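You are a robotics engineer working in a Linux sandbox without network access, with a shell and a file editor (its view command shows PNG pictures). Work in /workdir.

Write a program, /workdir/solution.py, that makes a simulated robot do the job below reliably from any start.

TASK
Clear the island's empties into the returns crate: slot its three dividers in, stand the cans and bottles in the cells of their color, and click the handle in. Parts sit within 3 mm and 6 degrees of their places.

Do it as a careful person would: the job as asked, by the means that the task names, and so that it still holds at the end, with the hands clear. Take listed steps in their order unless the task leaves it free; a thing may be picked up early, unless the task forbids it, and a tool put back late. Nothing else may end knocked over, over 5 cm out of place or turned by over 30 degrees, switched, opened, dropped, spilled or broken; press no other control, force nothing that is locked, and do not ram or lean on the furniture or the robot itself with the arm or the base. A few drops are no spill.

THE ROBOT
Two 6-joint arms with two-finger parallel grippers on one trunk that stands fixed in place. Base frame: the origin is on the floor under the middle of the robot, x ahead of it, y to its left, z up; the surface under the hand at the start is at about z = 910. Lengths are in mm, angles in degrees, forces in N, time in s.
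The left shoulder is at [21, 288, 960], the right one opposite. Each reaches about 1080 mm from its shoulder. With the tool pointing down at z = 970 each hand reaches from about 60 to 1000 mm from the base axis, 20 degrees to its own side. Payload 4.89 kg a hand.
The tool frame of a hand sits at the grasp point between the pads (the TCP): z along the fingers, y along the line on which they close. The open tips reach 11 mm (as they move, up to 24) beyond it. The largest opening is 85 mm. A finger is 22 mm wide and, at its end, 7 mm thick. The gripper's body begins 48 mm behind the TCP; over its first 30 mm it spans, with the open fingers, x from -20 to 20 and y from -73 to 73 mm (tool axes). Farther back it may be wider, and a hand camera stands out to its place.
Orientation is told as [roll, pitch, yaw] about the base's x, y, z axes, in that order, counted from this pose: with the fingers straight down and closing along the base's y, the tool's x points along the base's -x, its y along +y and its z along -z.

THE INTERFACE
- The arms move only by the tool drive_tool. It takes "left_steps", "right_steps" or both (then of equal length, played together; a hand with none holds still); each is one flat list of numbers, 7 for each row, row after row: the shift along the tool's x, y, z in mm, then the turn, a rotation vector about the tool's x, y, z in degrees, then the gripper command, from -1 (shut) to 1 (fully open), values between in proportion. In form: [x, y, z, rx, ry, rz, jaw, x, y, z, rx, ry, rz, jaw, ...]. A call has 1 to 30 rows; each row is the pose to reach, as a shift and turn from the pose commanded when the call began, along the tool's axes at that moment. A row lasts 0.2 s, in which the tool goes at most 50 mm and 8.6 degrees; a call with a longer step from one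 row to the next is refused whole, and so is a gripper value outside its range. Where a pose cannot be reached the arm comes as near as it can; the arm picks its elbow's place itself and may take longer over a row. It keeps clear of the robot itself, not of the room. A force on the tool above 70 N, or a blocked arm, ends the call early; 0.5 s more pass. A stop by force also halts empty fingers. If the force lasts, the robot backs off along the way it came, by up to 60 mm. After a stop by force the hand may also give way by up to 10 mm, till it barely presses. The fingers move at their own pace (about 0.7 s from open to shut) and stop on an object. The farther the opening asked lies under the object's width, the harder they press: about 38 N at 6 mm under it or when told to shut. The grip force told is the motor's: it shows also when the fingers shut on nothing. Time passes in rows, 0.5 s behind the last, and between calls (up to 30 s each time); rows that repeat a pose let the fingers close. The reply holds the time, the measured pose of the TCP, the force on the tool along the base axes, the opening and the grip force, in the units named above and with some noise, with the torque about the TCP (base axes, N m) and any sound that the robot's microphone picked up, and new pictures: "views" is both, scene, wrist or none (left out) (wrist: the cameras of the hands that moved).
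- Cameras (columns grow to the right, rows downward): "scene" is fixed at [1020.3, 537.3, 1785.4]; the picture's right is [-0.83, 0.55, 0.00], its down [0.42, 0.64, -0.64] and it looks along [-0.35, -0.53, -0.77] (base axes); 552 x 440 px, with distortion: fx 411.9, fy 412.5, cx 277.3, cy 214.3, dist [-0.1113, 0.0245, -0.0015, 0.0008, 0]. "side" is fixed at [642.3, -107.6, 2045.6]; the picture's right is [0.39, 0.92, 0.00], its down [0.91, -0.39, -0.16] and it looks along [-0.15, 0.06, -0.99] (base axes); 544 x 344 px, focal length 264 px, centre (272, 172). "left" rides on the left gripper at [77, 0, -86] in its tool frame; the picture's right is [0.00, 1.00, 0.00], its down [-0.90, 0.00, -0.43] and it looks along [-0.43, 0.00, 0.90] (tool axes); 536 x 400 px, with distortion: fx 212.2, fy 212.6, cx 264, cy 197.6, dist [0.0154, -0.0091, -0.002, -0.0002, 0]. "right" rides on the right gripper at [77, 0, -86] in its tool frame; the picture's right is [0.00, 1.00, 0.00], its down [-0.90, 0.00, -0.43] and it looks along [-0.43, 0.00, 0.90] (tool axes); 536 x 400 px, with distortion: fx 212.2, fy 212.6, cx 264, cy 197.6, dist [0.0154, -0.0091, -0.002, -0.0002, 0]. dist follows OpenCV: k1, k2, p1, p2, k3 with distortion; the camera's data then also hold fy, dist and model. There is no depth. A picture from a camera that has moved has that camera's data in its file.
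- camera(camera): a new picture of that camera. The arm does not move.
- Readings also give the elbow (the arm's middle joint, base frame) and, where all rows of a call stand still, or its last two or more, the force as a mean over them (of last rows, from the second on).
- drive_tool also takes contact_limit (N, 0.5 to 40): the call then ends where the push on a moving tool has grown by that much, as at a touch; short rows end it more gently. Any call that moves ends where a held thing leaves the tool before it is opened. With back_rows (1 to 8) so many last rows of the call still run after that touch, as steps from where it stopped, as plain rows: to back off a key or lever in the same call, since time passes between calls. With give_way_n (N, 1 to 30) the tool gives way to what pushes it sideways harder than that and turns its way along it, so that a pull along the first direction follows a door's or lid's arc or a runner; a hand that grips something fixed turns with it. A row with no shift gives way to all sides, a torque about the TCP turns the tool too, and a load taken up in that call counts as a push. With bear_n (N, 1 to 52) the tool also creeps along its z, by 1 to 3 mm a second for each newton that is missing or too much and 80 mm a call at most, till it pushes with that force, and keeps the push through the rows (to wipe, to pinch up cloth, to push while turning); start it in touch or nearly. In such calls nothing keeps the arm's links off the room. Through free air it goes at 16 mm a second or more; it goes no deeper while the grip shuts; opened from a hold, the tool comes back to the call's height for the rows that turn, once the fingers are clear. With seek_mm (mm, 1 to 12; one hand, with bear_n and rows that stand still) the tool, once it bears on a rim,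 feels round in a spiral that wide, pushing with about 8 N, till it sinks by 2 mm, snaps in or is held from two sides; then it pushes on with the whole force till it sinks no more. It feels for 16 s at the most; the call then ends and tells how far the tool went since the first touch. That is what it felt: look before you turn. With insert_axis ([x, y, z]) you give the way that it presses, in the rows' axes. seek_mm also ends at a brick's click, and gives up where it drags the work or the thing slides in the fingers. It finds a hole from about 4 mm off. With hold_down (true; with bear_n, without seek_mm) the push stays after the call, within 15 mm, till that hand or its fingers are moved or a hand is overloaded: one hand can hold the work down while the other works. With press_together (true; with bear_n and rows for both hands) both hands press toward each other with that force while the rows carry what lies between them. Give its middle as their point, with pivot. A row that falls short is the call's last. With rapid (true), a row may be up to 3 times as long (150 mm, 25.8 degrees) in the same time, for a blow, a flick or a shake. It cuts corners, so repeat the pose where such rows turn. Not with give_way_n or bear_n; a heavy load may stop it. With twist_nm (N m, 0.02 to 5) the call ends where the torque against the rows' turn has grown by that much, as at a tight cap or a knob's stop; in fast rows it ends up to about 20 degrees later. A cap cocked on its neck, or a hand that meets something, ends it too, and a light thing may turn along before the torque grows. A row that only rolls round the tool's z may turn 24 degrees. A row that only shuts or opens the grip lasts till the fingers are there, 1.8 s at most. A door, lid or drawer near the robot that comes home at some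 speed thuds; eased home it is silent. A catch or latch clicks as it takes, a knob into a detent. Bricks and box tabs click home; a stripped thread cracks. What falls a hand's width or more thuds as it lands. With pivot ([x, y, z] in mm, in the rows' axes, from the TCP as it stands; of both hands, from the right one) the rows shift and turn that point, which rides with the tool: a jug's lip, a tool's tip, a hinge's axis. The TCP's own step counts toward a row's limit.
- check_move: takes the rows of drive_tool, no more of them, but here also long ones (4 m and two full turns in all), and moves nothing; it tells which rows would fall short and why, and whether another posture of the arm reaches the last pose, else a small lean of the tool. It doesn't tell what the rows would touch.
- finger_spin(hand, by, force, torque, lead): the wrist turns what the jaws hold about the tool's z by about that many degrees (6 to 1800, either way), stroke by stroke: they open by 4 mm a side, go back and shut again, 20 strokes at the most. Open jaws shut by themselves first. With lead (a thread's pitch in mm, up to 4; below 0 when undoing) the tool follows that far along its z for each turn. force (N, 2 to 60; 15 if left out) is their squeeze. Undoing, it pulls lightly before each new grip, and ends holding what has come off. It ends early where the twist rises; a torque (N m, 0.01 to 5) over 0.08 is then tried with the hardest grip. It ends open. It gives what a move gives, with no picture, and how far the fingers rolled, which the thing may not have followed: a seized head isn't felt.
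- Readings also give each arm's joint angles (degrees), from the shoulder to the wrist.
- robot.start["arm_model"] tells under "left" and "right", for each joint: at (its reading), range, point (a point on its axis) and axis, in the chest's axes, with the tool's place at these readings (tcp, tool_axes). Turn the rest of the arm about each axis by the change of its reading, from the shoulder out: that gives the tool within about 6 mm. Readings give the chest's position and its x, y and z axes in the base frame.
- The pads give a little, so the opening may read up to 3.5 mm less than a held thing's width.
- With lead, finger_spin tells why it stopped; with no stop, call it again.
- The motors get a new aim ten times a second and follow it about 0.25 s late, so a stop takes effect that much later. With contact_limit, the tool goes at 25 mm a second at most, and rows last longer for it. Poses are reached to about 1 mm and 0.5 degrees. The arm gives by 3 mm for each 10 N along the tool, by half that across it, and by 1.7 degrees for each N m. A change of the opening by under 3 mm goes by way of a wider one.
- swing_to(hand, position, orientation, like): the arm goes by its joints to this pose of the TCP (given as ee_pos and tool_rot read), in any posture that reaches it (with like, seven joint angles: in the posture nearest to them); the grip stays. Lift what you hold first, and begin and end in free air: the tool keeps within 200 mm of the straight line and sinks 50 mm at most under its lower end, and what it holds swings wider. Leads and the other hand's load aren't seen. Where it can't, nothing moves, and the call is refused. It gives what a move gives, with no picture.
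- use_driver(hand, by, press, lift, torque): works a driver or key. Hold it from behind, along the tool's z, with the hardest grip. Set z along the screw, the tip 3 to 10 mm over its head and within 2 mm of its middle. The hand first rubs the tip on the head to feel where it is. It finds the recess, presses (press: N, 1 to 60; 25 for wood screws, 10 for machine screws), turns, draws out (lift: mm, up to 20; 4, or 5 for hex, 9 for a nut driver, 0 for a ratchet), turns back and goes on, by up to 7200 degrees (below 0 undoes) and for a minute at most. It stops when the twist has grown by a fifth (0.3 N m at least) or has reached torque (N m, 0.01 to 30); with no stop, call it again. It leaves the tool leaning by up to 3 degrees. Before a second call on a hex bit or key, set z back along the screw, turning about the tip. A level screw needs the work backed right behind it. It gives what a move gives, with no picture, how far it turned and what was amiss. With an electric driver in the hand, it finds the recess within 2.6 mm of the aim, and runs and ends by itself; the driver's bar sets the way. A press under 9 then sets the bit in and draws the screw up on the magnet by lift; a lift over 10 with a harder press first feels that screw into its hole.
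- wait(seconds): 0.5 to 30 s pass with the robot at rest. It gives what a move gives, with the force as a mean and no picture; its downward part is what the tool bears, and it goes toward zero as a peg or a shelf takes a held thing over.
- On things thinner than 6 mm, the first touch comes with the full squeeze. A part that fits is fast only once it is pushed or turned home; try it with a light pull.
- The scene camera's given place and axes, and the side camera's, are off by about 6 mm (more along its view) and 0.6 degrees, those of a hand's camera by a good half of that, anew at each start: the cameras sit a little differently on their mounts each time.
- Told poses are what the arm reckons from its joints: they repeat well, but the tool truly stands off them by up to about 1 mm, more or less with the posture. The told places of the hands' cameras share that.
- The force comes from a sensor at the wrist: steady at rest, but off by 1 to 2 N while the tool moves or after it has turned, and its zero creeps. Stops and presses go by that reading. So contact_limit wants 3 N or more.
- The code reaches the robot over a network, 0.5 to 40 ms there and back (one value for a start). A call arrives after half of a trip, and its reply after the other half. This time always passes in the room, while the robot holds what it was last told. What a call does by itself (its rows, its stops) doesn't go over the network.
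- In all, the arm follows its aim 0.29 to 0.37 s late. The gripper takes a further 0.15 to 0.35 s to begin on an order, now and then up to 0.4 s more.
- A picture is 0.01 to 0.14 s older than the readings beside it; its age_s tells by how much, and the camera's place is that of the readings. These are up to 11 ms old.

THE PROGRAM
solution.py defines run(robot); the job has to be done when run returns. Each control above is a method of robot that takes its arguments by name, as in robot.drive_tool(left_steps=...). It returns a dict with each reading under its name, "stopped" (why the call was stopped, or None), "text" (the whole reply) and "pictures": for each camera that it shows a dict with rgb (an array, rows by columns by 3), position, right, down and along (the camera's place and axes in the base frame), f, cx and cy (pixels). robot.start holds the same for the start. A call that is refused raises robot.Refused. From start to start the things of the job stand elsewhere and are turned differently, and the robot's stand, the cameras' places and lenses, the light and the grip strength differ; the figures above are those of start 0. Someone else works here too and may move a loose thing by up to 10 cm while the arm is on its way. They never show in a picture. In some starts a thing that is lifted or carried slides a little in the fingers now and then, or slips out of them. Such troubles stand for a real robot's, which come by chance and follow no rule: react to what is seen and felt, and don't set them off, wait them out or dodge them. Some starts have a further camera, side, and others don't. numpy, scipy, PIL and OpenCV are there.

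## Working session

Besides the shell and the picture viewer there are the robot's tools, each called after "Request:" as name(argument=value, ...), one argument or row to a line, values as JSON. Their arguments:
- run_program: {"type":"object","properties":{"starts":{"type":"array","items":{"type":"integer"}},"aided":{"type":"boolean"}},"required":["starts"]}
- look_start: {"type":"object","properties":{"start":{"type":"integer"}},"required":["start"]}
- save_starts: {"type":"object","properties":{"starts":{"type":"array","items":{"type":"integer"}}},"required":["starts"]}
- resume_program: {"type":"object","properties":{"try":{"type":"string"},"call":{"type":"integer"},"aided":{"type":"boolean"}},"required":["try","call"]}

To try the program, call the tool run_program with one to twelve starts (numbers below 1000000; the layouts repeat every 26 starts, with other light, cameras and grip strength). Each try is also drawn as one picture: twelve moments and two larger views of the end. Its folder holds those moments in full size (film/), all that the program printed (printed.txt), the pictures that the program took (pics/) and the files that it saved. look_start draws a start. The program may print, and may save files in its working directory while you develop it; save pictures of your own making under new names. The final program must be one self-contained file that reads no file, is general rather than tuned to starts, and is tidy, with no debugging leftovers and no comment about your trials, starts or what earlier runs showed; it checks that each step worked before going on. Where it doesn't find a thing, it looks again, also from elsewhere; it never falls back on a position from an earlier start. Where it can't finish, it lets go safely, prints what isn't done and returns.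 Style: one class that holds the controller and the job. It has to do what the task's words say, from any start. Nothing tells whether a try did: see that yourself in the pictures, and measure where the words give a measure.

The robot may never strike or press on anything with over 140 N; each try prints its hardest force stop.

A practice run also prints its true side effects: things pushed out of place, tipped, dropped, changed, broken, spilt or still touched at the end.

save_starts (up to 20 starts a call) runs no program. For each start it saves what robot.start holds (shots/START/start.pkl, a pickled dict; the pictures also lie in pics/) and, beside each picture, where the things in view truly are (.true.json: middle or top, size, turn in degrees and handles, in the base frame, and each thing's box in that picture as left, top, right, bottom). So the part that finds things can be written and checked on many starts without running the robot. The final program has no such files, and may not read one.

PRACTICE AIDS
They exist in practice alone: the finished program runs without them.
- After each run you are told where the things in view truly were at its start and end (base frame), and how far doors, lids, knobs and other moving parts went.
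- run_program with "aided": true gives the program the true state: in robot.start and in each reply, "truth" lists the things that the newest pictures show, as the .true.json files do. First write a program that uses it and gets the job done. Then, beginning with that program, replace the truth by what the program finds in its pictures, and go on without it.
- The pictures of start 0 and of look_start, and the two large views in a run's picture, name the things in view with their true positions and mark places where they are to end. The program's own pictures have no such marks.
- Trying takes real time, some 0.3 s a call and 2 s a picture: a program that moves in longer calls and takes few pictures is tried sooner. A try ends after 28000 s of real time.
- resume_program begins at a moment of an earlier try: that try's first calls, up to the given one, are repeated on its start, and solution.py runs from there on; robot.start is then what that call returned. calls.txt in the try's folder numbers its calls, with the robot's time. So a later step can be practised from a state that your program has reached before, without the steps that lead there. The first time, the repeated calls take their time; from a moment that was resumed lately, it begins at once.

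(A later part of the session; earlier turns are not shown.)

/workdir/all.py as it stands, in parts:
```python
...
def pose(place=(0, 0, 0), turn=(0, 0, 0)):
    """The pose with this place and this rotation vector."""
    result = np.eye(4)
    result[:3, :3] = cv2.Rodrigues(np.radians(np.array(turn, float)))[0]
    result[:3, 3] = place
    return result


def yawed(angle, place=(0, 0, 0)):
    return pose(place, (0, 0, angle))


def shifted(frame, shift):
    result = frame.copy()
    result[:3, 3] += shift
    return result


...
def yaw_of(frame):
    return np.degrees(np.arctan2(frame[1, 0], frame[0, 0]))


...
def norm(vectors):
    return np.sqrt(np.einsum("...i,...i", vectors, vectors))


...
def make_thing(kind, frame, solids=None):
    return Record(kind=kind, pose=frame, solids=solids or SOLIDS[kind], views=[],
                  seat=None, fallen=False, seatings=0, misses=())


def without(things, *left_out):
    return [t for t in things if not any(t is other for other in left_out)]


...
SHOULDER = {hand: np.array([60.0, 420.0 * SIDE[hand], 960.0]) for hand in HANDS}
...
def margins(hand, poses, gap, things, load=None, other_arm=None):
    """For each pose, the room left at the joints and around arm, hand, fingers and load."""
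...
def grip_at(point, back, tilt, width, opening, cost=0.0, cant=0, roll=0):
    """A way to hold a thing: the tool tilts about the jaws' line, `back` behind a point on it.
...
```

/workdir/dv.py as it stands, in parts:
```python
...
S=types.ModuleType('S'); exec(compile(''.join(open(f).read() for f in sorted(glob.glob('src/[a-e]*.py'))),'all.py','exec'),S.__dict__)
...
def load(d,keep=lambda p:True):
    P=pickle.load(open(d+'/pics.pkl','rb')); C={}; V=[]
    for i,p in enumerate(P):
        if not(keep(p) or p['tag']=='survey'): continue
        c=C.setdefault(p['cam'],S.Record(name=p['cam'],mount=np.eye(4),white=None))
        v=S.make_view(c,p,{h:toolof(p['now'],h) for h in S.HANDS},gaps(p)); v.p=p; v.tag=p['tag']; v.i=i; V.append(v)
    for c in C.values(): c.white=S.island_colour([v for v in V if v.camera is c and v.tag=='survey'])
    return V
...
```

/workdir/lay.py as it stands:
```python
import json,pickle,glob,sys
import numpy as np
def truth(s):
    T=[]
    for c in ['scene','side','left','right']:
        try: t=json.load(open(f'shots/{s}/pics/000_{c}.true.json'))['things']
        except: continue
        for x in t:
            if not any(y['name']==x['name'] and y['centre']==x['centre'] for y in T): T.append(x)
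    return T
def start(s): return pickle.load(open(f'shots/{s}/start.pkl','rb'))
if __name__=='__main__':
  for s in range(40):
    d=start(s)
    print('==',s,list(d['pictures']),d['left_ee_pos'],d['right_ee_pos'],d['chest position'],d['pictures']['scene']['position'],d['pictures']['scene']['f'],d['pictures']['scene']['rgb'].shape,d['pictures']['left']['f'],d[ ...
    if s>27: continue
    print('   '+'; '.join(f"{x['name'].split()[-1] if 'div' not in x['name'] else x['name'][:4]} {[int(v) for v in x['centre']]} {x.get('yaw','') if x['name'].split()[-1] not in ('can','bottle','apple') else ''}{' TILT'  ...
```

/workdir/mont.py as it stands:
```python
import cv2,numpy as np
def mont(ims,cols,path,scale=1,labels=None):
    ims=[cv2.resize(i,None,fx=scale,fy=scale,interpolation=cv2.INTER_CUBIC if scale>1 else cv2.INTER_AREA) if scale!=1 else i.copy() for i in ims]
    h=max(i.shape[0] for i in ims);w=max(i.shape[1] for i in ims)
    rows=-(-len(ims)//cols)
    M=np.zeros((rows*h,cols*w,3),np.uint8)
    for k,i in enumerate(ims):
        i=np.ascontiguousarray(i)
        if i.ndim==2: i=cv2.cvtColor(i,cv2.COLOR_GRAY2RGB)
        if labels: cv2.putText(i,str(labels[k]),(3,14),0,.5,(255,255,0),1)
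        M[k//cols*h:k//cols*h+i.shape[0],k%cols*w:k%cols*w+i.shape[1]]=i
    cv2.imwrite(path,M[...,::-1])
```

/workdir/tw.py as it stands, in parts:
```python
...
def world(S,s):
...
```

```bash
cd /workdir && cat src/d_look.py; cat dv.py tw.py exp5.py
```

```text
# ----------------------------------------------------------------- finding things by colour

CELL = 5.0
GRID = np.stack(np.meshgrid(np.arange(100, 1300, CELL), np.arange(-700, 1100, CELL), TABLE,
                            indexing="ij"), -1)[:, :, 0]
LEVELS = (8, 35, 65, 95, 125, 155, 190, 230, 270, 310)
RESTS = (("long", (0, 46, 39)), ("short", (0, 11, 39)), ("short", (0, -24, 39)),
         ("handle", (0, -57, 17)))       # where the slotted block can hold what
RACK = SOLIDS["block"] + [box(place, SOLIDS[kind][0].half) for kind, place in RESTS[:3]]


def probes(weight, stuff, levels, places):
    """Where round a thing a stuff has to show (or, with a negative weight, must not)."""
    pairs = list(product(levels, places))
    return [(weight / len(pairs), STUFFS.index(stuff), LEVELS.index(z), place[:2]) for z, place in pairs]


CORE, AROUND = lathe((15, 0))[::9], lathe((50, 0))[::4]
BAR = list(product(range(-125, 126, 25), [0]))
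BESIDE = [*product(range(-120, 121, 60), (-22, 22)), *product((-160, -145, 145, 160), [0])]
PATTERNS = {
    "crate": [probe for colour, x in zip(STUFFS, COLUMN.values()) for s in (-1, 1)
              for probe in probes(1 / 6, colour, [8], CORE + (x, s * PITCH / 2, 0))],
    "block": probes(0.5, "wood", (35, 65), product((-60, 0, 60), (46, 11, -24)))
    + probes(0.3, "wood", (35, 65), product((-105, -90, 90, 105), [46]))
    + probes(0.2, "wood", [8], product((-65, 0, 65), (-58, 58)))
    + probes(-0.4, "wood", (35, 65), product((-100, 100), (-40, -24, 0)))
    + probes(-0.4, "wood", [65], product((-100, -50, 0, 50, 100), (-50, 70))),
    "bottle": probes(1, "clear", LEVELS[1:6], CORE) + probes(-0.7, "clear", (125, 155), AROUND),
    "handle": probes(0.5, "brown", [8], BAR) + probes(-0.6, "top", [8], BAR)
    + probes(-0.5, "brown", [8], BESIDE) + probes(0.5, "top", [8], BESIDE),
    **{colour: probes(0.8, colour, (35, 65), CORE) + probes(-0.5, colour, [65], AROUND)
       + probes(-1, "top", (8, 65, 95, 125), 1.5 * CORE)
       for colour in ("red", "green")},
}


def scan(views, things, levels=LEVELS, measure=stuffs):
    """For each stuff, level and place, the share of the views that show that stuff there.

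    A view doesn't count where it shows the robot, one of the things, or the room beyond the island.
    """
    known, sums = [apply(t.pose, skin(s)) for t in things if t.kind in SKIN for s in t.solids], Counter()
    for view in views:
        counts = view.free * blot(view, known)
        for island in (t for t in things if t.kind == "island"):
            top = island.solids[0].half * np.mgrid[0.03:1.98:30j, 0.01:2:90j, 0:1].reshape(3, -1).T
            counts *= 1 - blot(view, [apply(island.pose, top)])
        counts = cv2.erode(counts, np.ones((5, 5)))[..., None]
        image = np.dstack([counts, measure(view) * counts])
        for level in levels:
            sums[level] += sample(image, project(view, GRID + level * UP))
    sums = np.moveaxis(np.array([sums.pop(level) for level in levels]), -1, 0)
    sums[0] += 0.2
    sums[1:] /= sums[0]
    return Record(count=sums[0], shares=sums[1:])


def find_island(views):
    """The island, by the near and the right edge of its top."""
    top = scan(views, [], [0]).shares[STUFFS.index("top"), 0] > 0.5
    ahead, left = ((share > 0.6 * share.max()).argmax() for share in (top.mean(1), top.mean(0)))
    return make_thing("island", pose(GRID[ahead, left] - (CELL, CELL, 0)))


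def likely_poses(kind, found, count):
    """The poses at which the colours of a scan are most like those of such a thing."""
    headings = [0] if kind in ROUND else range(0, 180 if kind == "handle" else 360, 4)
    scores = np.zeros((len(headings), *GRID.shape[:2]), np.float32)
    for score, heading in zip(scores, headings):
        for weight, stuff, level, place in PATTERNS[kind]:
            cells = np.round(yawed(heading)[:2, :2] @ place / CELL).astype(int)
            score += weight * np.roll(found.shares[stuff, level], -cells, (0, 1))
    best, poses = scores.max(0), []
    while len(poses) < count and best.max() > 0.12:
        i, j = np.unravel_index(best.argmax(), best.shape)
        poses.append(yawed(headings[scores[:, i, j].argmax()], GRID[i, j] + FOOT[kind] * UP))
        best[norm(GRID - GRID[i, j]) < 50] = 0
    return poses


def upright_poses(kind, found, things, count):
    """Where such a thing may stand: by the colours of a scan, and in the slotted block."""
    rests = [block.pose @ pose(place) @ pose((x, 0, 0)) for block in things if block.kind == "block"
             for held, place in RESTS if held == kind for x in (0, -30, 30)]
    return rests + (likely_poses(kind, found, count) if kind in PATTERNS else [])


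def find_clutter(views, things):
    """Whatever stands on the island besides the things.

    Hardly a view shows the island's top through it, and on its surface the views agree in colour.
    """
    def measure(view):
        tones = tones_of(view).clip(-2.5, 0.2)
        return np.float32(np.dstack([tones, norm(tones) ** 2, stuffs(view)[..., STUFFS.index("top")]]))

    levels = np.arange(15, 316, 15)
    found = scan(views, things, levels, measure)
    found.shares *= found.count / np.maximum(found.count - 0.2, 0.1)
    *tones, square, top = found.shares
    filled = ndimage.uniform_filter(np.float32((top < 0.2) & (found.count > 1.5)), (1, 5, 5)) > 0.5
    hull = levels[filled[1:].sum(0)] * filled[1:].any(0)
    discord = (square - sum(map(np.square, tones))) * found.count / np.maximum(found.count - 1.2, 0.5)
    discord = np.moveaxis(ndimage.uniform_filter(discord, (1, 7, 7)), 0, -1) + 9 * (levels > hull[..., None])
    surface = (levels * (discord < 1.3 * discord.min(-1, keepdims=True) + 0.05)).max(-1)
    heights = (hull > 0) * (np.maximum(surface, hull / 2) + 12)
    for level in range(5, 70, 15):
        heights[clearances(GRID + level * UP, 0.0, [t for t in things if t.kind in SKIN]) < 12] = 0
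    heights = heights[::2, ::2]
    if sum(t.kind in ROUND for t in things) == 2 * len(ROUND):  # narrow peaks are gleams or shadows
        disc = cv2.getStructuringElement(cv2.MORPH_ELLIPSE, (5, 5))
        heights = np.minimum(heights, 1.25 * ndimage.grey_opening(heights, footprint=disc))
    return make_thing("clutter", pose(GRID[0, 0]), [relief(heights)])


def best_views(thing, views):
    """The few views that show the most of the thing."""
    def size(view):
        seen = sample(view.free, project(view, apply(thing.pose, SKIN[thing.kind]))).mean()
        return seen ** 2 * view.focal[0] / max(apart(view.told, thing.pose)[0], 400)

    return sorted(views, key=size, reverse=True)[:4]


def confirm(kind, frames, views, things, count):
    """Of things of this kind near these poses, the best few whose edges really show."""
    tried = [make_thing(kind, frame, RACK if kind == "block" else None) for frame in frames]
    scores = [search(thing, best_views(thing, views), things, PLAY[kind]) for thing in tried]
    found = []
    for k in np.argsort(scores)[::-1]:
        others = [t for t in things + found if t.kind in SKIN and t.kind != "block"]
        if scores[k] > SURE and clearances(tried[k].pose[None, :3, 3], 0.0, others)[0] > 5:
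            found.append(make_thing(kind, tried[k].pose))
    return found[:count]


def unexplained(view, things):
    """The view with the edges of these things blanked out."""
    free = view.free.copy()
    for thing in (t for t in things if t.kind in SKIN):
        for pixel in project(view, apply(thing.pose, contour(thing, view, [])[:, 0])):
            cv2.circle(free, pixel.round().astype(int), 1, 0, 2)
    return Record(**{**vars(view), "free": free})


def filling(kind, frames, shares):
    """For each pose of such a thing, how fully it lies within stuff of its colour."""
    points = SOLIDS[kind][0].half * list(product((-0.8, -0.4, 0.15, 0.4, 0.8), [0], (-0.6, 0, 0.6)))
    places = points @ frames[:, :3, :3].transpose(0, 2, 1) + frames[:, None, :3, 3] - GRID[0, 0]
    x, y, z = places.T
    return ndimage.map_coordinates(shares, (z / 10, x / CELL, y / CELL), order=1).clip(0, 0.7).mean(0) / 0.7


def tossed(kind, shares, random, count):
    """Random poses of a fallen thing where there is stuff of its colour, many of them level."""
    odds = shares.max(0).ravel().astype(float).clip(0, 0.7) ** 4 + 1e-9
    frames = np.tile(np.eye(4), (count, 1, 1))
    angles = random.normal(0, (22, 10, 0), (count, 3)) * random.uniform(-1, 1.4, (count, 1)).clip(0)
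    angles[:, 0] += random.choice((0, 90) if kind in SLIM else (90,), count)
    angles[:, 2] = random.uniform(0, 360, count)
    frames[:, :3, :3] = Rotation.from_euler("xyz", angles, degrees=True).as_matrix()
    frames[:, :3, 3] = random.choice(GRID.reshape(-1, 3), count, p=odds / odds.sum())
    frames[:, 2, 3] += np.abs(frames[:, 2, :3]) @ SOLIDS[kind][0].half
    frames[:, 2, 3] += random.normal(0, 25, count).clip(0)
    return frames[np.argsort(filling(kind, frames, shares))[-count // 8:]]


def possible(kind, frames, things):
    """Those of the poses in which such a thing doesn't cut through one of the things."""
    core = np.maximum(SOLIDS[kind][0].half - 4, 0) * (1, 0, 1)
    for ends in combinations(np.unique(core * CORNERS, axis=0), 2):
        frames = frames[~hidden(*((frames @ [*end, 1])[:, :3] for end in ends), things, -1.5)]
    return frames


def distinct(frames):
    """The poses, but only the first of those that are much alike."""
    marks = np.c_[frames[:, :2, 3] // 16, np.abs(frames[:, 0, 0]) // 0.25]
    return frames[np.sort(np.unique(marks, axis=0, return_index=True)[1])]


def levelled(kind, frame):
    """The nearest pose in which such a thing lies level, on the island's top if that is close."""
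    roll, _, yaw = Rotation.from_matrix(frame[:3, :3]).as_euler("xyz", degrees=True)
    level = yawed(yaw, frame[:3, 3]) @ pose(turn=(roll - wrap(roll, 90), 0, 0))
    drop = level[2, 3] - TABLE - np.abs(level[2, :3]) @ SKIN[kind].max(0)
    return shifted(level, -drop * UP * (drop < 7))


def fit_loosely(kind, frame, views, things):
    """A thing of this kind, fitted freely from this pose; it costs least if it fits well and level."""
    thing = make_thing(kind, frame)
    thing.views, thing.fallen = best_views(thing, views), True
    agreement = refine(thing, thing.views, things, FALLEN_PLAY, reaches=(5, 4, 3, 2, 1.5))
    score = (edge_scores(thing, thing.views, things, thing.pose[None])[0] + agreement) / 2
    thing.cost = 0.04 * ramp(apart(thing.pose, levelled(kind, thing.pose))[1], 2, 8) - score
    return thing


def fit_fallen(guess, views, things):
    """The best fit to a thing that may lie anyhow, from many starts round a guess; None if it is poor."""
    random, kind = np.random.default_rng(0), guess.kind
    spread = (3, 3, 12, 3, 3, 0) if kind in ROUND else (20, 5, 5, 50 if kind == "handle" else 20, 1, 1)
    best, bare = guess, [unexplained(view, things) for view in views]
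    for scale, shown in ((1, bare), (1, bare), (0.3, views)):
        frames = [best.pose @ pose(nudge[:3], nudge[3:]) @ flip
                  for nudge, flip in zip(scale * random.normal(0, spread, (24, 6)), cycle((np.eye(4), OVER)))]
        frames += [best.pose] + [levelled(kind, frame) for frame in frames]
        best = best_of(fit_loosely(kind, frame, shown, things) for frame in frames)
    if kind == "handle":
        best.pose = min(best.pose, best.pose @ OVER, key=lean_of)
        search(best, views, things, (60, 0, 0, 0, 0, 0))
    sunk = apply(best.pose, SKIN[kind])[:, 2].min() < TABLE - 9
    return None if sunk or edge_scores(best, bare, things, best.pose[None])[0] < 1.3 * SURE else best


def breadth(kind, frames, view):
    """How much a view can tell about such a thing in these poses: little if it shows it edge on."""
    sights = unit(frames[:, :3, 3] - eye_of(view)[:3, 3])
    return ramp(np.abs((sights * frames[:, :3, 1]).sum(1)), 0, 0.5) if kind in DIVIDERS else 1.0


def ranked(kind, views, shares, things, frames, blur):
    """The possible ones of these poses, by how well they agree with edges and colours."""
    frames, scores = possible(kind, frames, things), []
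    for part in (frames[k:k + 3000] for k in range(0, len(frames), 3000)):
        edges = edge_scores(make_thing(kind, part[0]), views, [], part, blur, partial(breadth, kind, part))
        scores.extend(edges * filling(kind, part, shares) ** 2)
    return frames[np.argsort(scores)[::-1]]


def evolve(frames, rank):
    """A few good poses, bred from the first of these."""
    random = np.random.default_rng(0)
    for count, spread, blur in ((300, 4, 3), (150, 3, 3), (80, 3, 2), (40, 2, 2), (20, 2, 1), (10, 1, 1)):
        best = distinct(frames)[:count]
        nudges = random.normal(0, spread * np.array([1.5, 1, 1, 1.5, 0.7, 0.7]), (6000 // count - 1, 6))
        frames = rank(np.concatenate([best] + [best @ pose(nudge[:3], nudge[3:]) for nudge in nudges]), blur)
    return distinct(frames)[:4]


def fallen_guesses(kind, views, crate, things):
    """Things of this kind, lying anyhow, where the views hint at one; the likeliest first.

    Lookalikes mustn't crowd it out, so the guesses come from the crate and from places well apart.
    """
    stuff = {"long": "wood", "short": "wood", "handle": "brown", "bottle": "clear"}.get(kind, kind)
    standing = [t for t in things if t.kind in ("island", *ROUND)]
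    shares = scan(views, standing, np.arange(0, 121, 10)).shares[STUFFS.index(stuff)]
    bare = [unexplained(view, things) for view in views]
    rank = partial(ranked, kind, bare, shares, things)
    pool = rank(np.concatenate([tossed(kind, shares, np.random.default_rng(k), 100000) for k in range(10)]), 4)
    searched = over_crate(pool[:, :3, 3], things)
    groups = [evolve(pool[searched], rank)]
    for _ in range(3):
        groups.append(evolve(pool[~searched], rank))
        searched |= (cdist(pool[:, :2, 3], groups[-1][:1, :2, 3]) < 75).any(1)
    groups.append([goal.pose for goal in open_goals(kind, crate.pose, things)])
    groups.append(upright_poses(kind, scan(views, things), things, 3))
    guesses = [best_of(fit_loosely(kind, frame, bare, things) for frame in group) for group in groups]
    return [guess for guess in cheapest(guesses) if guess.cost < -0.6 * SURE]


def fit_mount(views, crate, things):
    """Fits a hand camera's mount, and the crate, to its views; tells whether the best ones all agree."""
    camera, fits = views[0].camera, []
    for x, y in product((0, -6, 6), repeat=2):
        camera.mount, fit = pose((x, y, 0)), make_thing("crate", crate.pose)
        search(fit, best_views(fit, views), without(things, crate), PLAY["crate"])
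        refine(fit, views, without(things, crate), PLAY["crate"], [camera], (8, 6, 4, 3, 2, 1.5))
        scores = [edge_scores(fit, [view], without(things, crate), fit.pose[None])[0]
                  for view in best_views(fit, views)]
        fits.append(Record(cost=-min(scores), pose=fit.pose, mount=camera.mount))
    best = best_of(fits)
    crate.pose, camera.mount = best.pose, best.mount
    return best.cost < -1.3 * SURE


def align(view, crate, things):
    """Corrects the place of a fixed camera by where it shows the crate."""
    shown = make_thing("crate", crate.pose)
    if search(shown, [view], without(things, crate), (24, 24, 0, 0, 0, 2)) > SURE:
        view.camera.mount = inverse(view.told) @ crate.pose @ inverse(shown.pose) @ eye_of(view)
# dev: load recorded pictures as views
import types,glob,pickle,sys,os,time
import numpy as np,cv2
from mont import mont
np.set_printoptions(suppress=True,precision=2,linewidth=220)
S=types.ModuleType('S'); exec(compile(''.join(open(f).read() for f in sorted(glob.glob('src/[a-e]*.py'))),'all.py','exec'),S.__dict__)
open('all.py','w').write(''.join(open(f).read() for f in sorted(glob.glob('src/[a-e]*.py'))))
RUNS=[d for d in sorted(glob.glob('runs/00[89]_*')) if os.path.getsize(d+'/pics.pkl')>12e6]
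KIND={'returns crate':'crate','long divider':'long','short divider':'short','handle bar':'handle','empty water bottle':'bottle','soda can':'can','slotted block':'block'}
def toolof(P,h):
    T=S.pose(P[h+'_ee_pos']); T[:3,:3]=S.Rotation.from_euler('xyz',P[h+'_tool_rot'],degrees=True).as_matrix(); return T@S.DOWN
def gaps(p): return {h:min(85,max(0,p['now'][h+'_finger_gap'])) for h in S.HANDS}
def load(d,keep=lambda p:True):
    P=pickle.load(open(d+'/pics.pkl','rb')); C={}; V=[]
    for i,p in enumerate(P):
        if not(keep(p) or p['tag']=='survey'): continue
        c=C.setdefault(p['cam'],S.Record(name=p['cam'],mount=np.eye(4),white=None))
        v=S.make_view(c,p,{h:toolof(p['now'],h) for h in S.HANDS},gaps(p)); v.p=p; v.tag=p['tag']; v.i=i; V.append(v)
    for c in C.values(): c.white=S.island_colour([v for v in V if v.camera is c and v.tag=='survey'])
    return V
def truth0(V):
    "things at the start"
    T=max((v.p['truth'] for v in V[:12]),key=len); W=[]; n=0
    for t in T:
        k=KIND.get(t['name']); c=np.array(t['centre'])
        if k=='can': k='red' if n<2 else 'green'; n+=1
        if k=='crate': c[2]=910
        if k and k!='block': W.append(S.make_thing(k,S.yawed(t['yaw'],c)))
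        if k=='long': W.append(S.make_thing('block',W[-1].pose@S.pose((0,-46,-39))))
        if t['name']=='apple': W.append(S.make_thing('apple',S.pose(c),[S.drum(39,-34,34)]))
        if t['name']=='chip bag': W.append(S.make_thing('bag',S.yawed(-14,c),[S.box((0,0,0),(85,110,40))]))
    return W
def show(v,g=.7): return (255*(v.rgb/255)**g).astype('u1')
def calib(V,W):
    c=W[0]; p00=c.pose; U=[v for v in V if v.tag=='cal']; t=[t for t in U[0].p['truth'] if t['name']=='returns crate'][0]
    p0=S.yawed(t['yaw'],(*t['centre'][:2],910)); same=S.apart(p0,p00)[0]<2
    for h in S.HANDS:
        c.pose=p0; U=[v for v in V[4:] if v.camera.name==h and (v.tag=='cal' or same and v.tag=='survey')]
        S.refine(c,U,W,(10,10,0,0,0,4),[U[0].camera],(8,6,4,3,2,1.5)); U[0].camera.off=c.pose[:3,3]-p0[:3,3]
    c.pose=p0
def world(v,W):
    "the job's world at this picture, and the current thing"
    R=[S.make_thing(k,p) if k in S.SOLIDS else None for k,p,s in v.p['world']]
    for t,(k,p,s) in zip(R,v.p['world']):
        if t: t.seat=s
    return [t for t in R if t and t.kind!='island']+[t for t in W if t.kind in('apple','bag')],R[v.p['cur']]
def vec(T): return np.r_[T[:3,3],S.turn_of(T)]
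def over(v,things,W=(),z=3,crop=None,size=None,g=.7):
    im=cv2.resize(show(v,g),None,fx=z,fy=z,interpolation=cv2.INTER_CUBIC); P=[]
    for t in things:
        p=S.project(v,S.apply(t.pose,S.contour(t,v,W)[:,0])); P.append(p)
        for u in ((p+.5)*z-.5).round().astype(int): cv2.circle(im,tuple(map(int,u)),1 if z>1 else 0,(0,255,255),-1)
    if size:
        p=np.concatenate(P); p=p[(S.sample(v.free,p)==1)] if crop is None else S.project(v,np.array([crop],float)); c=((p.min(0)+p.max(0))/2 if len(p) else np.array([268,200]))*z
        im=cv2.getRectSubPix(im,size,(int(c[0])+.5,int(c[1])+.5))
    return im
def load2(d):
    P=pickle.load(open(d+'/pics.pkl','rb')); C={}; V=[]
    for i,p in enumerate(P):
        c=C.setdefault(p['cam'],S.Record(name=p['cam'],mount=np.eye(4),white=None)); c.mount=p['mount']
        v=S.make_view(c,p,{h:toolof(p['now'],h) for h in S.HANDS},gaps(p)); v.p=p; v.tag=p['tag']; v.i=i; V.append(v)
    for c in C.values(): c.white=S.island_colour([v for v in V if v.camera is c and v.tag=='survey'])
    return V
def crop(v,pt,z=6,size=(640,420),g=.6):
    c=S.project(v,np.array([pt],float))[0]; im=(255*(v.p['rgb']/255)**g).astype('u1')
    M=np.array([[z,0,size[0]/2-z*c[0]],[0,z,size[1]/2-z*c[1]]]); return cv2.warpAffine(im,M,size,flags=cv2.INTER_CUBIC)
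def wld(v):
    R=[S.make_thing(k,p) for k,p,s in v.p['world'] if k!='clutter']
    for t,(k,p,s) in zip(R,[w for w in v.p['world'] if w[0]!='clutter']): t.seat=s
    return R
def load3(f):
    P=pickle.load(open(f,'rb')); C={}; V=[]
    for i,p in enumerate(P):
        c=C.setdefault(p['cam'],S.Record(name=p['cam'],mount=np.eye(4),white=None)); c.mount=p['mount']
        v=S.make_view(c,p,{h:toolof(p['now'],h) for h in S.HANDS},gaps(p)); v.p=p; v.tag=p['tag']; v.i=i; V.append(v)
    for c in C.values(): c.white=S.island_colour([v for v in V if v.camera is c and v.tag=='survey'])
    return [v for v in V if v.tag=='again'],[v for v in V if v.tag=='hunt']
def truths(V):
    T=[]
    for v in V:
        for t in v.p['truth']:
            if not any(u['name']==t['name'] and S.norm(np.array(u['centre'])-t['centre'])<4 for u in T): T.append(t)
    return T
def lost(V,W):
    "true things that the world lacks"
    R=[]
    for t in truths(V):
        k=KIND.get(t['name'])
        if k and k not in('crate','block') and not any((w.kind==k or k=='can' and w.kind in S.CANS) and S.norm(w.pose[:3,3]-t['centre'])<14 for w in W): R.append((k,t))
    return R
from lay import *
def world(S,s):
    T=truth(s); W=[]; n=0
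    for t in T:
        k={'returns crate':'crate','long divider':'long','short divider':'short','handle bar':'handle','empty water bottle':'bottle','soda can':'can'}.get(t['name'])
        c=np.array(t['centre'])
        if k=='can': k='red' if n<2 else 'green'; n+=1
        if k=='crate': c[2]=910
        if k: W.append(S.make_thing(k,S.yawed(t['yaw'],c)))
        if k=='long': W.append(S.make_thing('block',W[-1].pose@S.pose((0,-46,-39))))
        if t['name']=='apple': W.append(S.make_thing('island',S.pose(c-(293,595,34))))
        if t['name']=='apple': W.append(S.make_thing('clutter',S.pose(c),[S.drum(42,-34,60)]))
        if t['name']=='apple': W.append(S.make_thing('clutter',S.pose(c+(180,-595+1100+300,40)),[S.box((0,0,0),(400,300,80))]))
        if t['name']=='chip bag': W.append(S.make_thing('clutter',S.yawed(-14,c),[S.box((0,0,0),(85,110,40)),S.box((0,0,40),(50,60,80))]))
    return W


import pickle,time,traceback
np.set_printoptions(suppress=True,precision=1,linewidth=200)
KIND={'returns crate':'crate','long divider':'long','short divider':'short','handle bar':'handle','empty water bottle':'bottle','soda can':'can','slotted block':'block'}
_mv=make_view
def make_view(camera,picture,tools,gap):
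    v=_mv(camera,picture,tools,gap); v.picture=picture; return v
class X(CratePacker):
    pics=[]; tag='survey'; cur=None; truth=[]
    def say(s,*a): print(f"t{s.readings['t']:.0f}",*a)
    def drive(s,h,poses,**k):
        st=super().drive(h,poses,**k); r=s.readings
        if st or r.get('heard') or 'leant' in r['text'] or 'out of reach' in r['text']:
            s.say(f"   {h[0]} {s.tag} EVENT",st and ('touch' if 'as much as was asked' in st else st[:90]),r.get('heard'),'LEANT'*('leant' in r['text']),'REACH'*('out of reach' in r['text']),'err',s.tool(h)[:3,3]-poses[-1][:3,3],'at',s.tool(h)[:3,3],'F',r[h+'_ft_force'],'gap',r[h+'_finger_gap'],r[h+'_finger_force'])
        return st
    def snap(s,c):
        v=super().snap(c); p=dict(v.picture); s.truth=s.readings.get('truth') or []
        p.update(cam=c,truth=s.truth,tag=s.tag,now={k:x for k,x in s.readings.items() if k not in('pictures','truth','text')},mount=v.camera.mount,
            cur=s.cur and ([i for i,t in enumerate(s.things) if t is s.cur]+[None])[0],hold=s.hold and s.hold.pose,world=[(t.kind,t.pose.copy(),t.seat) for t in s.things])
        s.pics.append(p); v.n=len(s.pics)-1; return v
    def off(s,th):
        C=[t for t in s.truth if KIND.get(t['name'])==('can' if th.kind in CANS else th.kind)]
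        if not C: return ''
        t=min(C,key=lambda t:norm(t['centre']-th.pose[:3,3])); c=np.array(t['centre'])
        if th.kind in('crate','block'): c[2]=910
        new=yawed(t['yaw'] if th.kind not in ROUND else yaw_of(th.pose),c)
        d=inverse(th.pose)@new; bad=norm(d[:3,3])>3.2 or abs(t['tilt']-lean_of(th.pose))>2.5
        return f"{th.kind} off {d[:3,3]} {wrap(yaw_of(new)-yaw_of(th.pose),180):.1f} tilt {t['tilt']}/{lean_of(th.pose):.0f}"+' !!!!'*bool(bad)
    def score(s,th,v): return '%.2f #%d'%(edge_scores(th,[v],without(s.things,*UNSEEN),th.pose[None])[0],v.n)
    def calibrate(s,h,V):
        s.tag='cal'; s.cur=s.crate; r=super().calibrate(h,V); m=s.cameras[h].mount; s.say('cal',h,m[:3,3],turn_of(m),s.off(s.crate),[s.score(s.crate,v) for v in r]); return r
    def take_stock(s,V,*a):
        super().take_stock(V,*a); s.say('stock',' '.join('%s(%d,%d)'%(t.kind[:3],*t.pose[:2,3]) for t in s.things))
        s.pics[-1]['clutter']=np.float16(s.things[-1].solids[0].distances)
    def look_again(s,*a): s.tag='again'; s.say('AGAIN',*a); super().look_again(*a)
    def hunt(s,k,V):
        s.tag='hunt'; n=len(s.things); r=super().hunt(k,V); th=s.things[-1]
        s.say('HUNT',k,len(r),len(s.things)>n and (s.off(th),th.pose[:3,3],[s.score(th,v) for v in th.views])); return r
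    def measure(s,th,v):
        b=th.pose; ok=super().measure(th,v); s.say('  ',s.tag,ok,s.score(th,v),'moved %.1f'%apart(b,th.pose)[0],s.off(th)); return ok
    def inspect(s,t,h): s.tag='inspect'; s.cur=t; super().inspect(t,h)
    def take(s,p):
        s.say('TAKE',p.thing.kind,p.hand,'tilt',round(np.degrees(np.arcsin(p.grip.pose[0,2]))),'x %.0f'%p.grip.pose[0,3],'cant',p.grip.cant,'cost %.0f'%p.cost,'seat',hasattr(p,'goal') and p.goal.seat,'cpu %.0f'%time.process_time()); s.tag='near'; s.cur=p.thing; super().take(p); s.tag='hover'
    def close_on(s,h,k,w):
        ok=super().close_on(h,k,w); s.tag='shut'; s.say('   grip',s.gap(h),s.readings[h+'_finger_force'],ok); return ok
    def gauge(s):
        s.tag='gauge'; b=s.hold.pose; super().gauge(); d=inverse(b)@s.hold.pose; s.say('   GAUGE',d[:3,3],turn_of(d),s.off(s.hold.thing),'#%d'%(len(s.pics)-1)); s.tag='hover'
    def check_crate(s,V,glimpse=False):
        b=s.crate.pose; ok=super().check_crate(V,glimpse); s.say('   crate',ok,s.score(s.crate,V[-1]),'moved %.1f'%apart(b,s.crate.pose)[0],s.off(s.crate),s.off(s.hold.thing) if s.hold else ''); return ok
    def click_in(s,h):
        s.tag='click'; ok=super().click_in(h); s.say('   click',ok,s.readings[h+'_ft_force']); return ok
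    def check_cells(s):
        if s.undone(ROUND) or not s.undone(['handle']): return
        s.tag='audit'; super().check_cells(); c=[t for t in s.truth if t['name']=='returns crate']; R=[]
        for t in s.of_kind(*ROUND):
            g=min((s.crate.pose@q for q in seats(t.kind)),key=lambda f:apart(f,t.pose)[0]); e=0
            if c: u=min(s.truth,key=lambda u:norm(u['centre']-t.pose[:3,3])); e=norm(t.pose[:2,3]-s.crate.pose[:2,3]-u['centre'][:2]+c[0]['centre'][:2])
            R.append('%s%s %.1f(e%.1f)'%(t.kind[:3],t.seat,misplacement(t,g),e))
        s.say('AUDIT',*R)
    def nudge(s,g): s.say('   NUDGE',g.pose[:3,3]-s.hold.home[:3,3]); super().nudge(g)
    def check_seated(s,t,h,g):
        s.tag='done'
        try: super().check_seated(t,h,g)
        finally: s.say('   DONE',t.seat,'mis %.1f'%misplacement(t,s.crate.pose@seats(t.kind)[g]),s.off(t))
def final(x,robot):
    T=robot.camera(camera='scene')['truth']; c=[t for t in T if t['name']=='returns crate'][0]; best=None
    for a in np.arange(-.5,.51,.1):
        F=yawed(c['yaw']+a,(*c['centre'][:2],910)); R=[]
        for t in T:
            k=KIND.get(t['name'])
            if k and k not in('crate','block'): R.append((k[:3],min(norm(apply(F,q[:3,3])-t['centre']) for kk in (CANS if k=='can' else [k]) for q in seats(kk))))
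        e=sum(min(r,5)**2 for k,r in R)
        if not best or e<best[0]: best=(e,R)
    print('FINAL',len(best[1]),' '.join('%s%.1f'%r for r in best[1]))
def run(robot):
    x=X(robot)
    try: x.run()
    except Exception as e: print('EXC',traceback.format_exc())
    finally:
        if x.truth: final(x,robot)
        pickle.dump(x.pics,open('pics.pkl','wb')); print('END t',x.readings['t'],'cpu %.0f'%time.process_time(),'\n'*3000)
```

```bash
cd /workdir && ls runs | tail -20; grep -av '^$' runs/023_start274/printed.txt | cut -c1-170 | grep -a 'stock\|TAKE\|AGAIN\|Stopped\|DONE' | head -50; cat > n12.py <<'E'
from dv import *
W=[S.Record(**{**vars(S.make_thing(*w[:3])),'seat':None}) for w in pickle.load(open('v/w_274_i.pkl','rb'))]
for t in W: print(t.kind,t.pose[:3,3].round(),round(S.yaw_of(t.pose)))
import tw
for n in range(26):
    W=tw.world(S,n); R=[]
    for t in W:
        if t.kind in S.LOOSE:
            d=min(S.norm((t.pose[:3,3]-S.SHOULDER[h])[:2]) for h in S.HANDS); R.append((round(d),t.kind,*t.pose[:2,3].round().astype(int).tolist()))
    print(n,sorted(R)[-2:],W[0].pose[:2,3].round(),round(S.yaw_of(W[0].pose)))
E
python3 n12.py
```

```text
020_start122
020_start124
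020_start125
020_start127
020_start128
020_start129
021_start128
022_start15
023_start260
023_start263
023_start267
023_start268
023_start269
023_start270
023_start274
023_start275
023_start276
023_start279
023_start282
023_start283
t111 stock isl(269,-401) cra(749,179) blo(737,-117) lon(691,-118) sho(726,-117) sho(760,-116) red(749,378) red(997,104) gre(787,482) gre(385,60) bot(924,229) bot(585,-42)
t122 TAKE long left tilt -10 x 1 cant 0 cost 12 seat 0 cpu 94
t216    DONE 0 mis 0.0 long off [ 0.9 -1.   0. ] -0.5 tilt 0/0
t230 TAKE short left tilt 0 x -42 cant 0 cost 19 seat 1 cpu 109
t286    DONE 1 mis 0.0 short off [-1.3 -0.6  0. ] -0.3 tilt 0/0
t300 TAKE short right tilt -10 x 43 cant 0 cost 14 seat 0 cpu 115
t368    DONE 0 mis 0.0 short off [ 0.6 -0.2  0. ] 0.5 tilt 0/0
t384 TAKE green left tilt 0 x 0 cant 0 cost 2 seat 0 cpu 124
t427    DONE 0 mis 1.3 green off [1.2 0.2 0. ] 0.0 tilt 0/0
t434 TAKE green left tilt 0 x 0 cant 0 cost 2 seat 1 cpu 127
t474    DONE 1 mis 1.7 green off [-0.8  0.6  0. ] 0.0 tilt 0/0
t484 TAKE red left tilt 15 x 0 cant 0 cost 16 seat 0 cpu 134
t527    DONE 0 mis 0.7 red off [ 0.8 -1.3  0. ] 0.0 tilt 0/0
t547 TAKE bottle left tilt -15 x 2 cant 0 cost 2 seat 0 cpu 159
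t613    DONE 0 mis 0.3 bottle off [ 0.7 -1.   0. ] 0.0 tilt 0/0
t623 TAKE bottle left tilt -30 x 4 cant 0 cost 4 seat 1 cpu 174
t683    DONE None mis 7.9 bottle off [ 0.  -1.2  0. ] 0.0 tilt 0/0
t689 TAKE bottle left tilt 0 x 0 cant 0 cost 3 seat 1 cpu 179
t722    DONE 1 mis 1.7 bottle off [ 0.7 -0.6  0. ] 0.0 tilt 0/0
t722 AGAIN ('crate', 'green', 'red', 'bottle')
t756 stock isl(269,-401) cra(743,182) blo(737,-116) lon(743,182) sho(743,222) sho(744,143) red(784,104) red(997,104) gre(783,183) gre(704,182) bot(703,261) bot(782,262) h
t813 stock isl(269,-401) cra(743,182) blo(737,-116) lon(743,182) sho(743,222) sho(744,143) red(784,104) red(997,104) gre(783,183) gre(704,182) bot(703,261) bot(782,262) h
t821 AGAIN ('crate', 'green', 'red', 'bottle')
t853 stock isl(269,-401) cra(744,182) blo(738,-116) lon(744,182) sho(743,222) sho(745,143) red(785,104) red(996,103) gre(783,183) gre(704,182) bot(703,261) bot(782,262) h
t910 stock isl(269,-401) cra(744,182) blo(738,-116) lon(744,182) sho(743,222) sho(745,143) red(785,104) red(996,103) gre(783,183) gre(704,182) bot(703,261) bot(782,262) h
t918 AGAIN ('crate', 'green', 'red', 'bottle')
t950 stock isl(269,-401) cra(743,182) blo(738,-116) lon(743,182) sho(743,222) sho(744,143) red(784,104) red(996,104) gre(783,183) gre(704,181) bot(703,260) bot(782,262) h
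t1005 stock isl(269,-401) cra(743,182) blo(738,-116) lon(743,182) sho(743,222) sho(744,143) red(784,104) red(996,104) gre(783,183) gre(704,181) bot(703,260) bot(782,262) 
Stopped: a red can isn't to be found or to be reached.
island [ 270. -401.  910.] 0
crate [749. 179. 910.] 90
block [ 737. -117.  910.] 92
long [ 691. -118.  949.] 92
short [ 726. -117.  949.] 92
short [ 761. -116.  949.] 92
red [750. 378. 971.] 0
red [998. 105. 971.] 0
green [787. 483. 971.] 0
green [385.  61. 971.] 0
bottle [ 925.  230. 1010.] 0
bottle [ 585.  -43. 1010.] 0
handle [ 792. -115.  927.] 92
clutter [ 100. -700.  910.] 0
0 [(736, 'red', 795, 376), (1002, 'red', 980, -23)] [690. 106.] 102
1 [(785, 'handle', 781, 110), (823, 'red', 832, -135)] [625. 184.] 93
2 [(839, 'handle', 822, -69), (895, 'red', 925, 192)] [633. 205.] 94
3 [(889, 'green', 933, 254), (943, 'red', 947, 100)] [740. 170.] 90
4 [(775, 'red', 835, 394), (894, 'red', 855, 12)] [701. 149.] 88
5 [(820, 'red', 850, 200), (895, 'handle', 897, -103)] [680. 106.] 96
6 [(875, 'handle', 901, -177), (937, 'red', 932, 78)] [746. 110.] 93
7 [(743, 'handle', 763, -181), (958, 'red', 929, 17)] [699. 139.] 73
8 [(880, 'red', 908, 184), (1013, 'handle', 989, -15)] [748.  80.] 90
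9 [(837, 'handle', 894, -345), (913, 'red', 954, 233)] [797.  28.] 69
10 [(710, 'red', 770, 399), (928, 'red', 920, -72)] [769. 212.] 170
11 [(822, 'green', 860, 229), (900, 'red', 921, -157)] [722.  22.] 104
12 [(871, 'red', 907, 217), (912, 'red', 901, 68)] [676. 163.] 87
13 [(833, 'handle', 811, -60), (846, 'red', 906, 415)] [630. 236.] 96
14 [(886, 'bottle', 925, 230), (987, 'red', 996, 106)] [748. 180.] 90
15 [(824, 'bottle', 823, 108), (960, 'handle', 924, -2)] [639. 211.] 85
16 [(842, 'red', 888, 268), (932, 'handle', 936, -102)] [721.  63.] 83
17 [(816, 'red', 866, 295), (857, 'red', 839, -63)] [628. 174.] 84
18 [(680, 'red', 714, 232), (807, 'red', 843, 224)] [681.  27.] 91
19 [(796, 'green', 851, 513), (873, 'handle', 880, -119)] [1061.  258.] 137
20 [(913, 'red', 972, 384), (958, 'red', 982, -160)] [727.  99.] 95
21 [(837, 'red', 853, 151), (864, 'handle', 862, -98)] [637. 150.] 88
22 [(846, 'handle', 890, -256), (969, 'red', 992, -156)] [783.  52.] 6
23 [(827, 'green', 838, 140), (938, 'red', 941, -98)] [679. 172.] 93
24 [(829, 'red', 875, 271), (921, 'red', 897, 36)] [666. 137.] 90
25 [(863, 'red', 892, 190), (888, 'red', 873, -63)] [692.  15.] 102
```

```bash
cd /workdir && cat > n12.py <<'E'
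from dv import *
np.set_printoptions(suppress=True,precision=0,linewidth=200)
W=[S.Record(**{**vars(S.make_thing(*w[:3])),'seat':None}) for w in pickle.load(open('v/w_274_i.pkl','rb'))]
can=[t for t in W if t.kind=='red'][1]
for name,O in (('all',S.without(W,can)),('packed',[t for t in W if t.kind in('island','crate','block','clutter','handle')]),('noclutter',[t for t in W if t.kind in('island','crate','block','handle')])):
  print(name)
  for hand in S.HANDS:
    for tilt in range(-75,76,15):
        g=S.grip_at((0,0,37),0,tilt,65,77); best=None
        for a in range(0,360,5):
            tool=can.pose@S.yawed(a)@g.pose
            way=np.array([tool@S.APPROACH,tool@S.HALF_BACK,tool,S.shifted(tool,34*S.UP)])
            m=S.margins(hand,way,77,O).min(0)
            k=m.min()-1000*(len(m)<4)
            if best is None or k>best[0]: best=(k,a,m)
        if best[0]>-1020: print('  ',hand,tilt,best[1],best[2])
E
python3 n12.py
```

```text
all
   left -75 200 [ 34.   9.  93. 288. -34. -17.  42.]
   left -60 185 [ 65.   4. 159. 313. -33. -23.  27.]
   left -45 130 [ 32.  83. 120. 338. -17. -25.  20.]
   left -30 150 [  2.  30. 183. 339. -21.  23.  33.]
   left 30 345 [  3. 500. 209. 336. -20.  37.  28.]
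   left 45 315 [ 38. 414. 130. 338. -29. -29.  18.]
   left 60 5 [ 65. 480. 159. 313. -33. -23.  27.]
   left 75 5 [ 69. 495. 152. 274. -34. -30.  28.]
   right -75 225 [ -2.  -2. 127.]
   right -60 215 [ -1.  -2. 172.]
   right 60 30 [ -1. 497. 189.]
   right 75 35 [  6. 499. 165. 290. -55.  19.  54.]
packed
   left -75 110 [ 23.  91.   8. 326. -15.  58.  60.]
   left -60 110 [ 20. 139.  47. 339.   8.  60.  60.]
   left -45 115 [  5. 137.  96. 338.  12.  60.  60.]
   left -30 150 [  2.  30. 183. 339. -21.  60.  60.]
   left 30 345 [  3. 500. 209. 336. -20.  60.  60.]
   left 45 295 [  5. 342.  96. 338.  12.  60.  60.]
   left 60 290 [ 20. 333.  47. 339.   8.  52.  60.]
   left 75 290 [ 23. 377.   8. 326. -15.  19.  60.]
   right -75 225 [ -2.  -2. 127.]
   right -60 215 [ -1.  -2. 172.]
   right 60 30 [ -1. 497. 189.]
   right 75 30 [  7. 505. 185. 290. -17.   4.  60.]
noclutter
   left -75 110 [ 23.  91.   8. 326. -15.  58.  60.]
   left -60 110 [ 20. 139.  47. 339.   8.  60.  60.]
   left -45 115 [  5. 137.  96. 338.  12.  60.  60.]
   left -30 150 [  2.  30. 183. 339. -21.  60.  60.]
   left 30 345 [  3. 500. 209. 336. -20.  60.  60.]
   left 45 295 [  5. 342.  96. 338.  12.  60.  60.]
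   left 60 290 [ 20. 333.  47. 339.   8.  52.  60.]
   left 75 290 [ 23. 377.   8. 326. -15.  19.  60.]
   right -75 225 [ -2.  -2. 127.]
   right -60 215 [ -1.  -2. 172.]
   right 60 30 [ -1. 497. 189.]
   right 75 30 [  7. 505. 185. 290. -17.   4.  60.]
```

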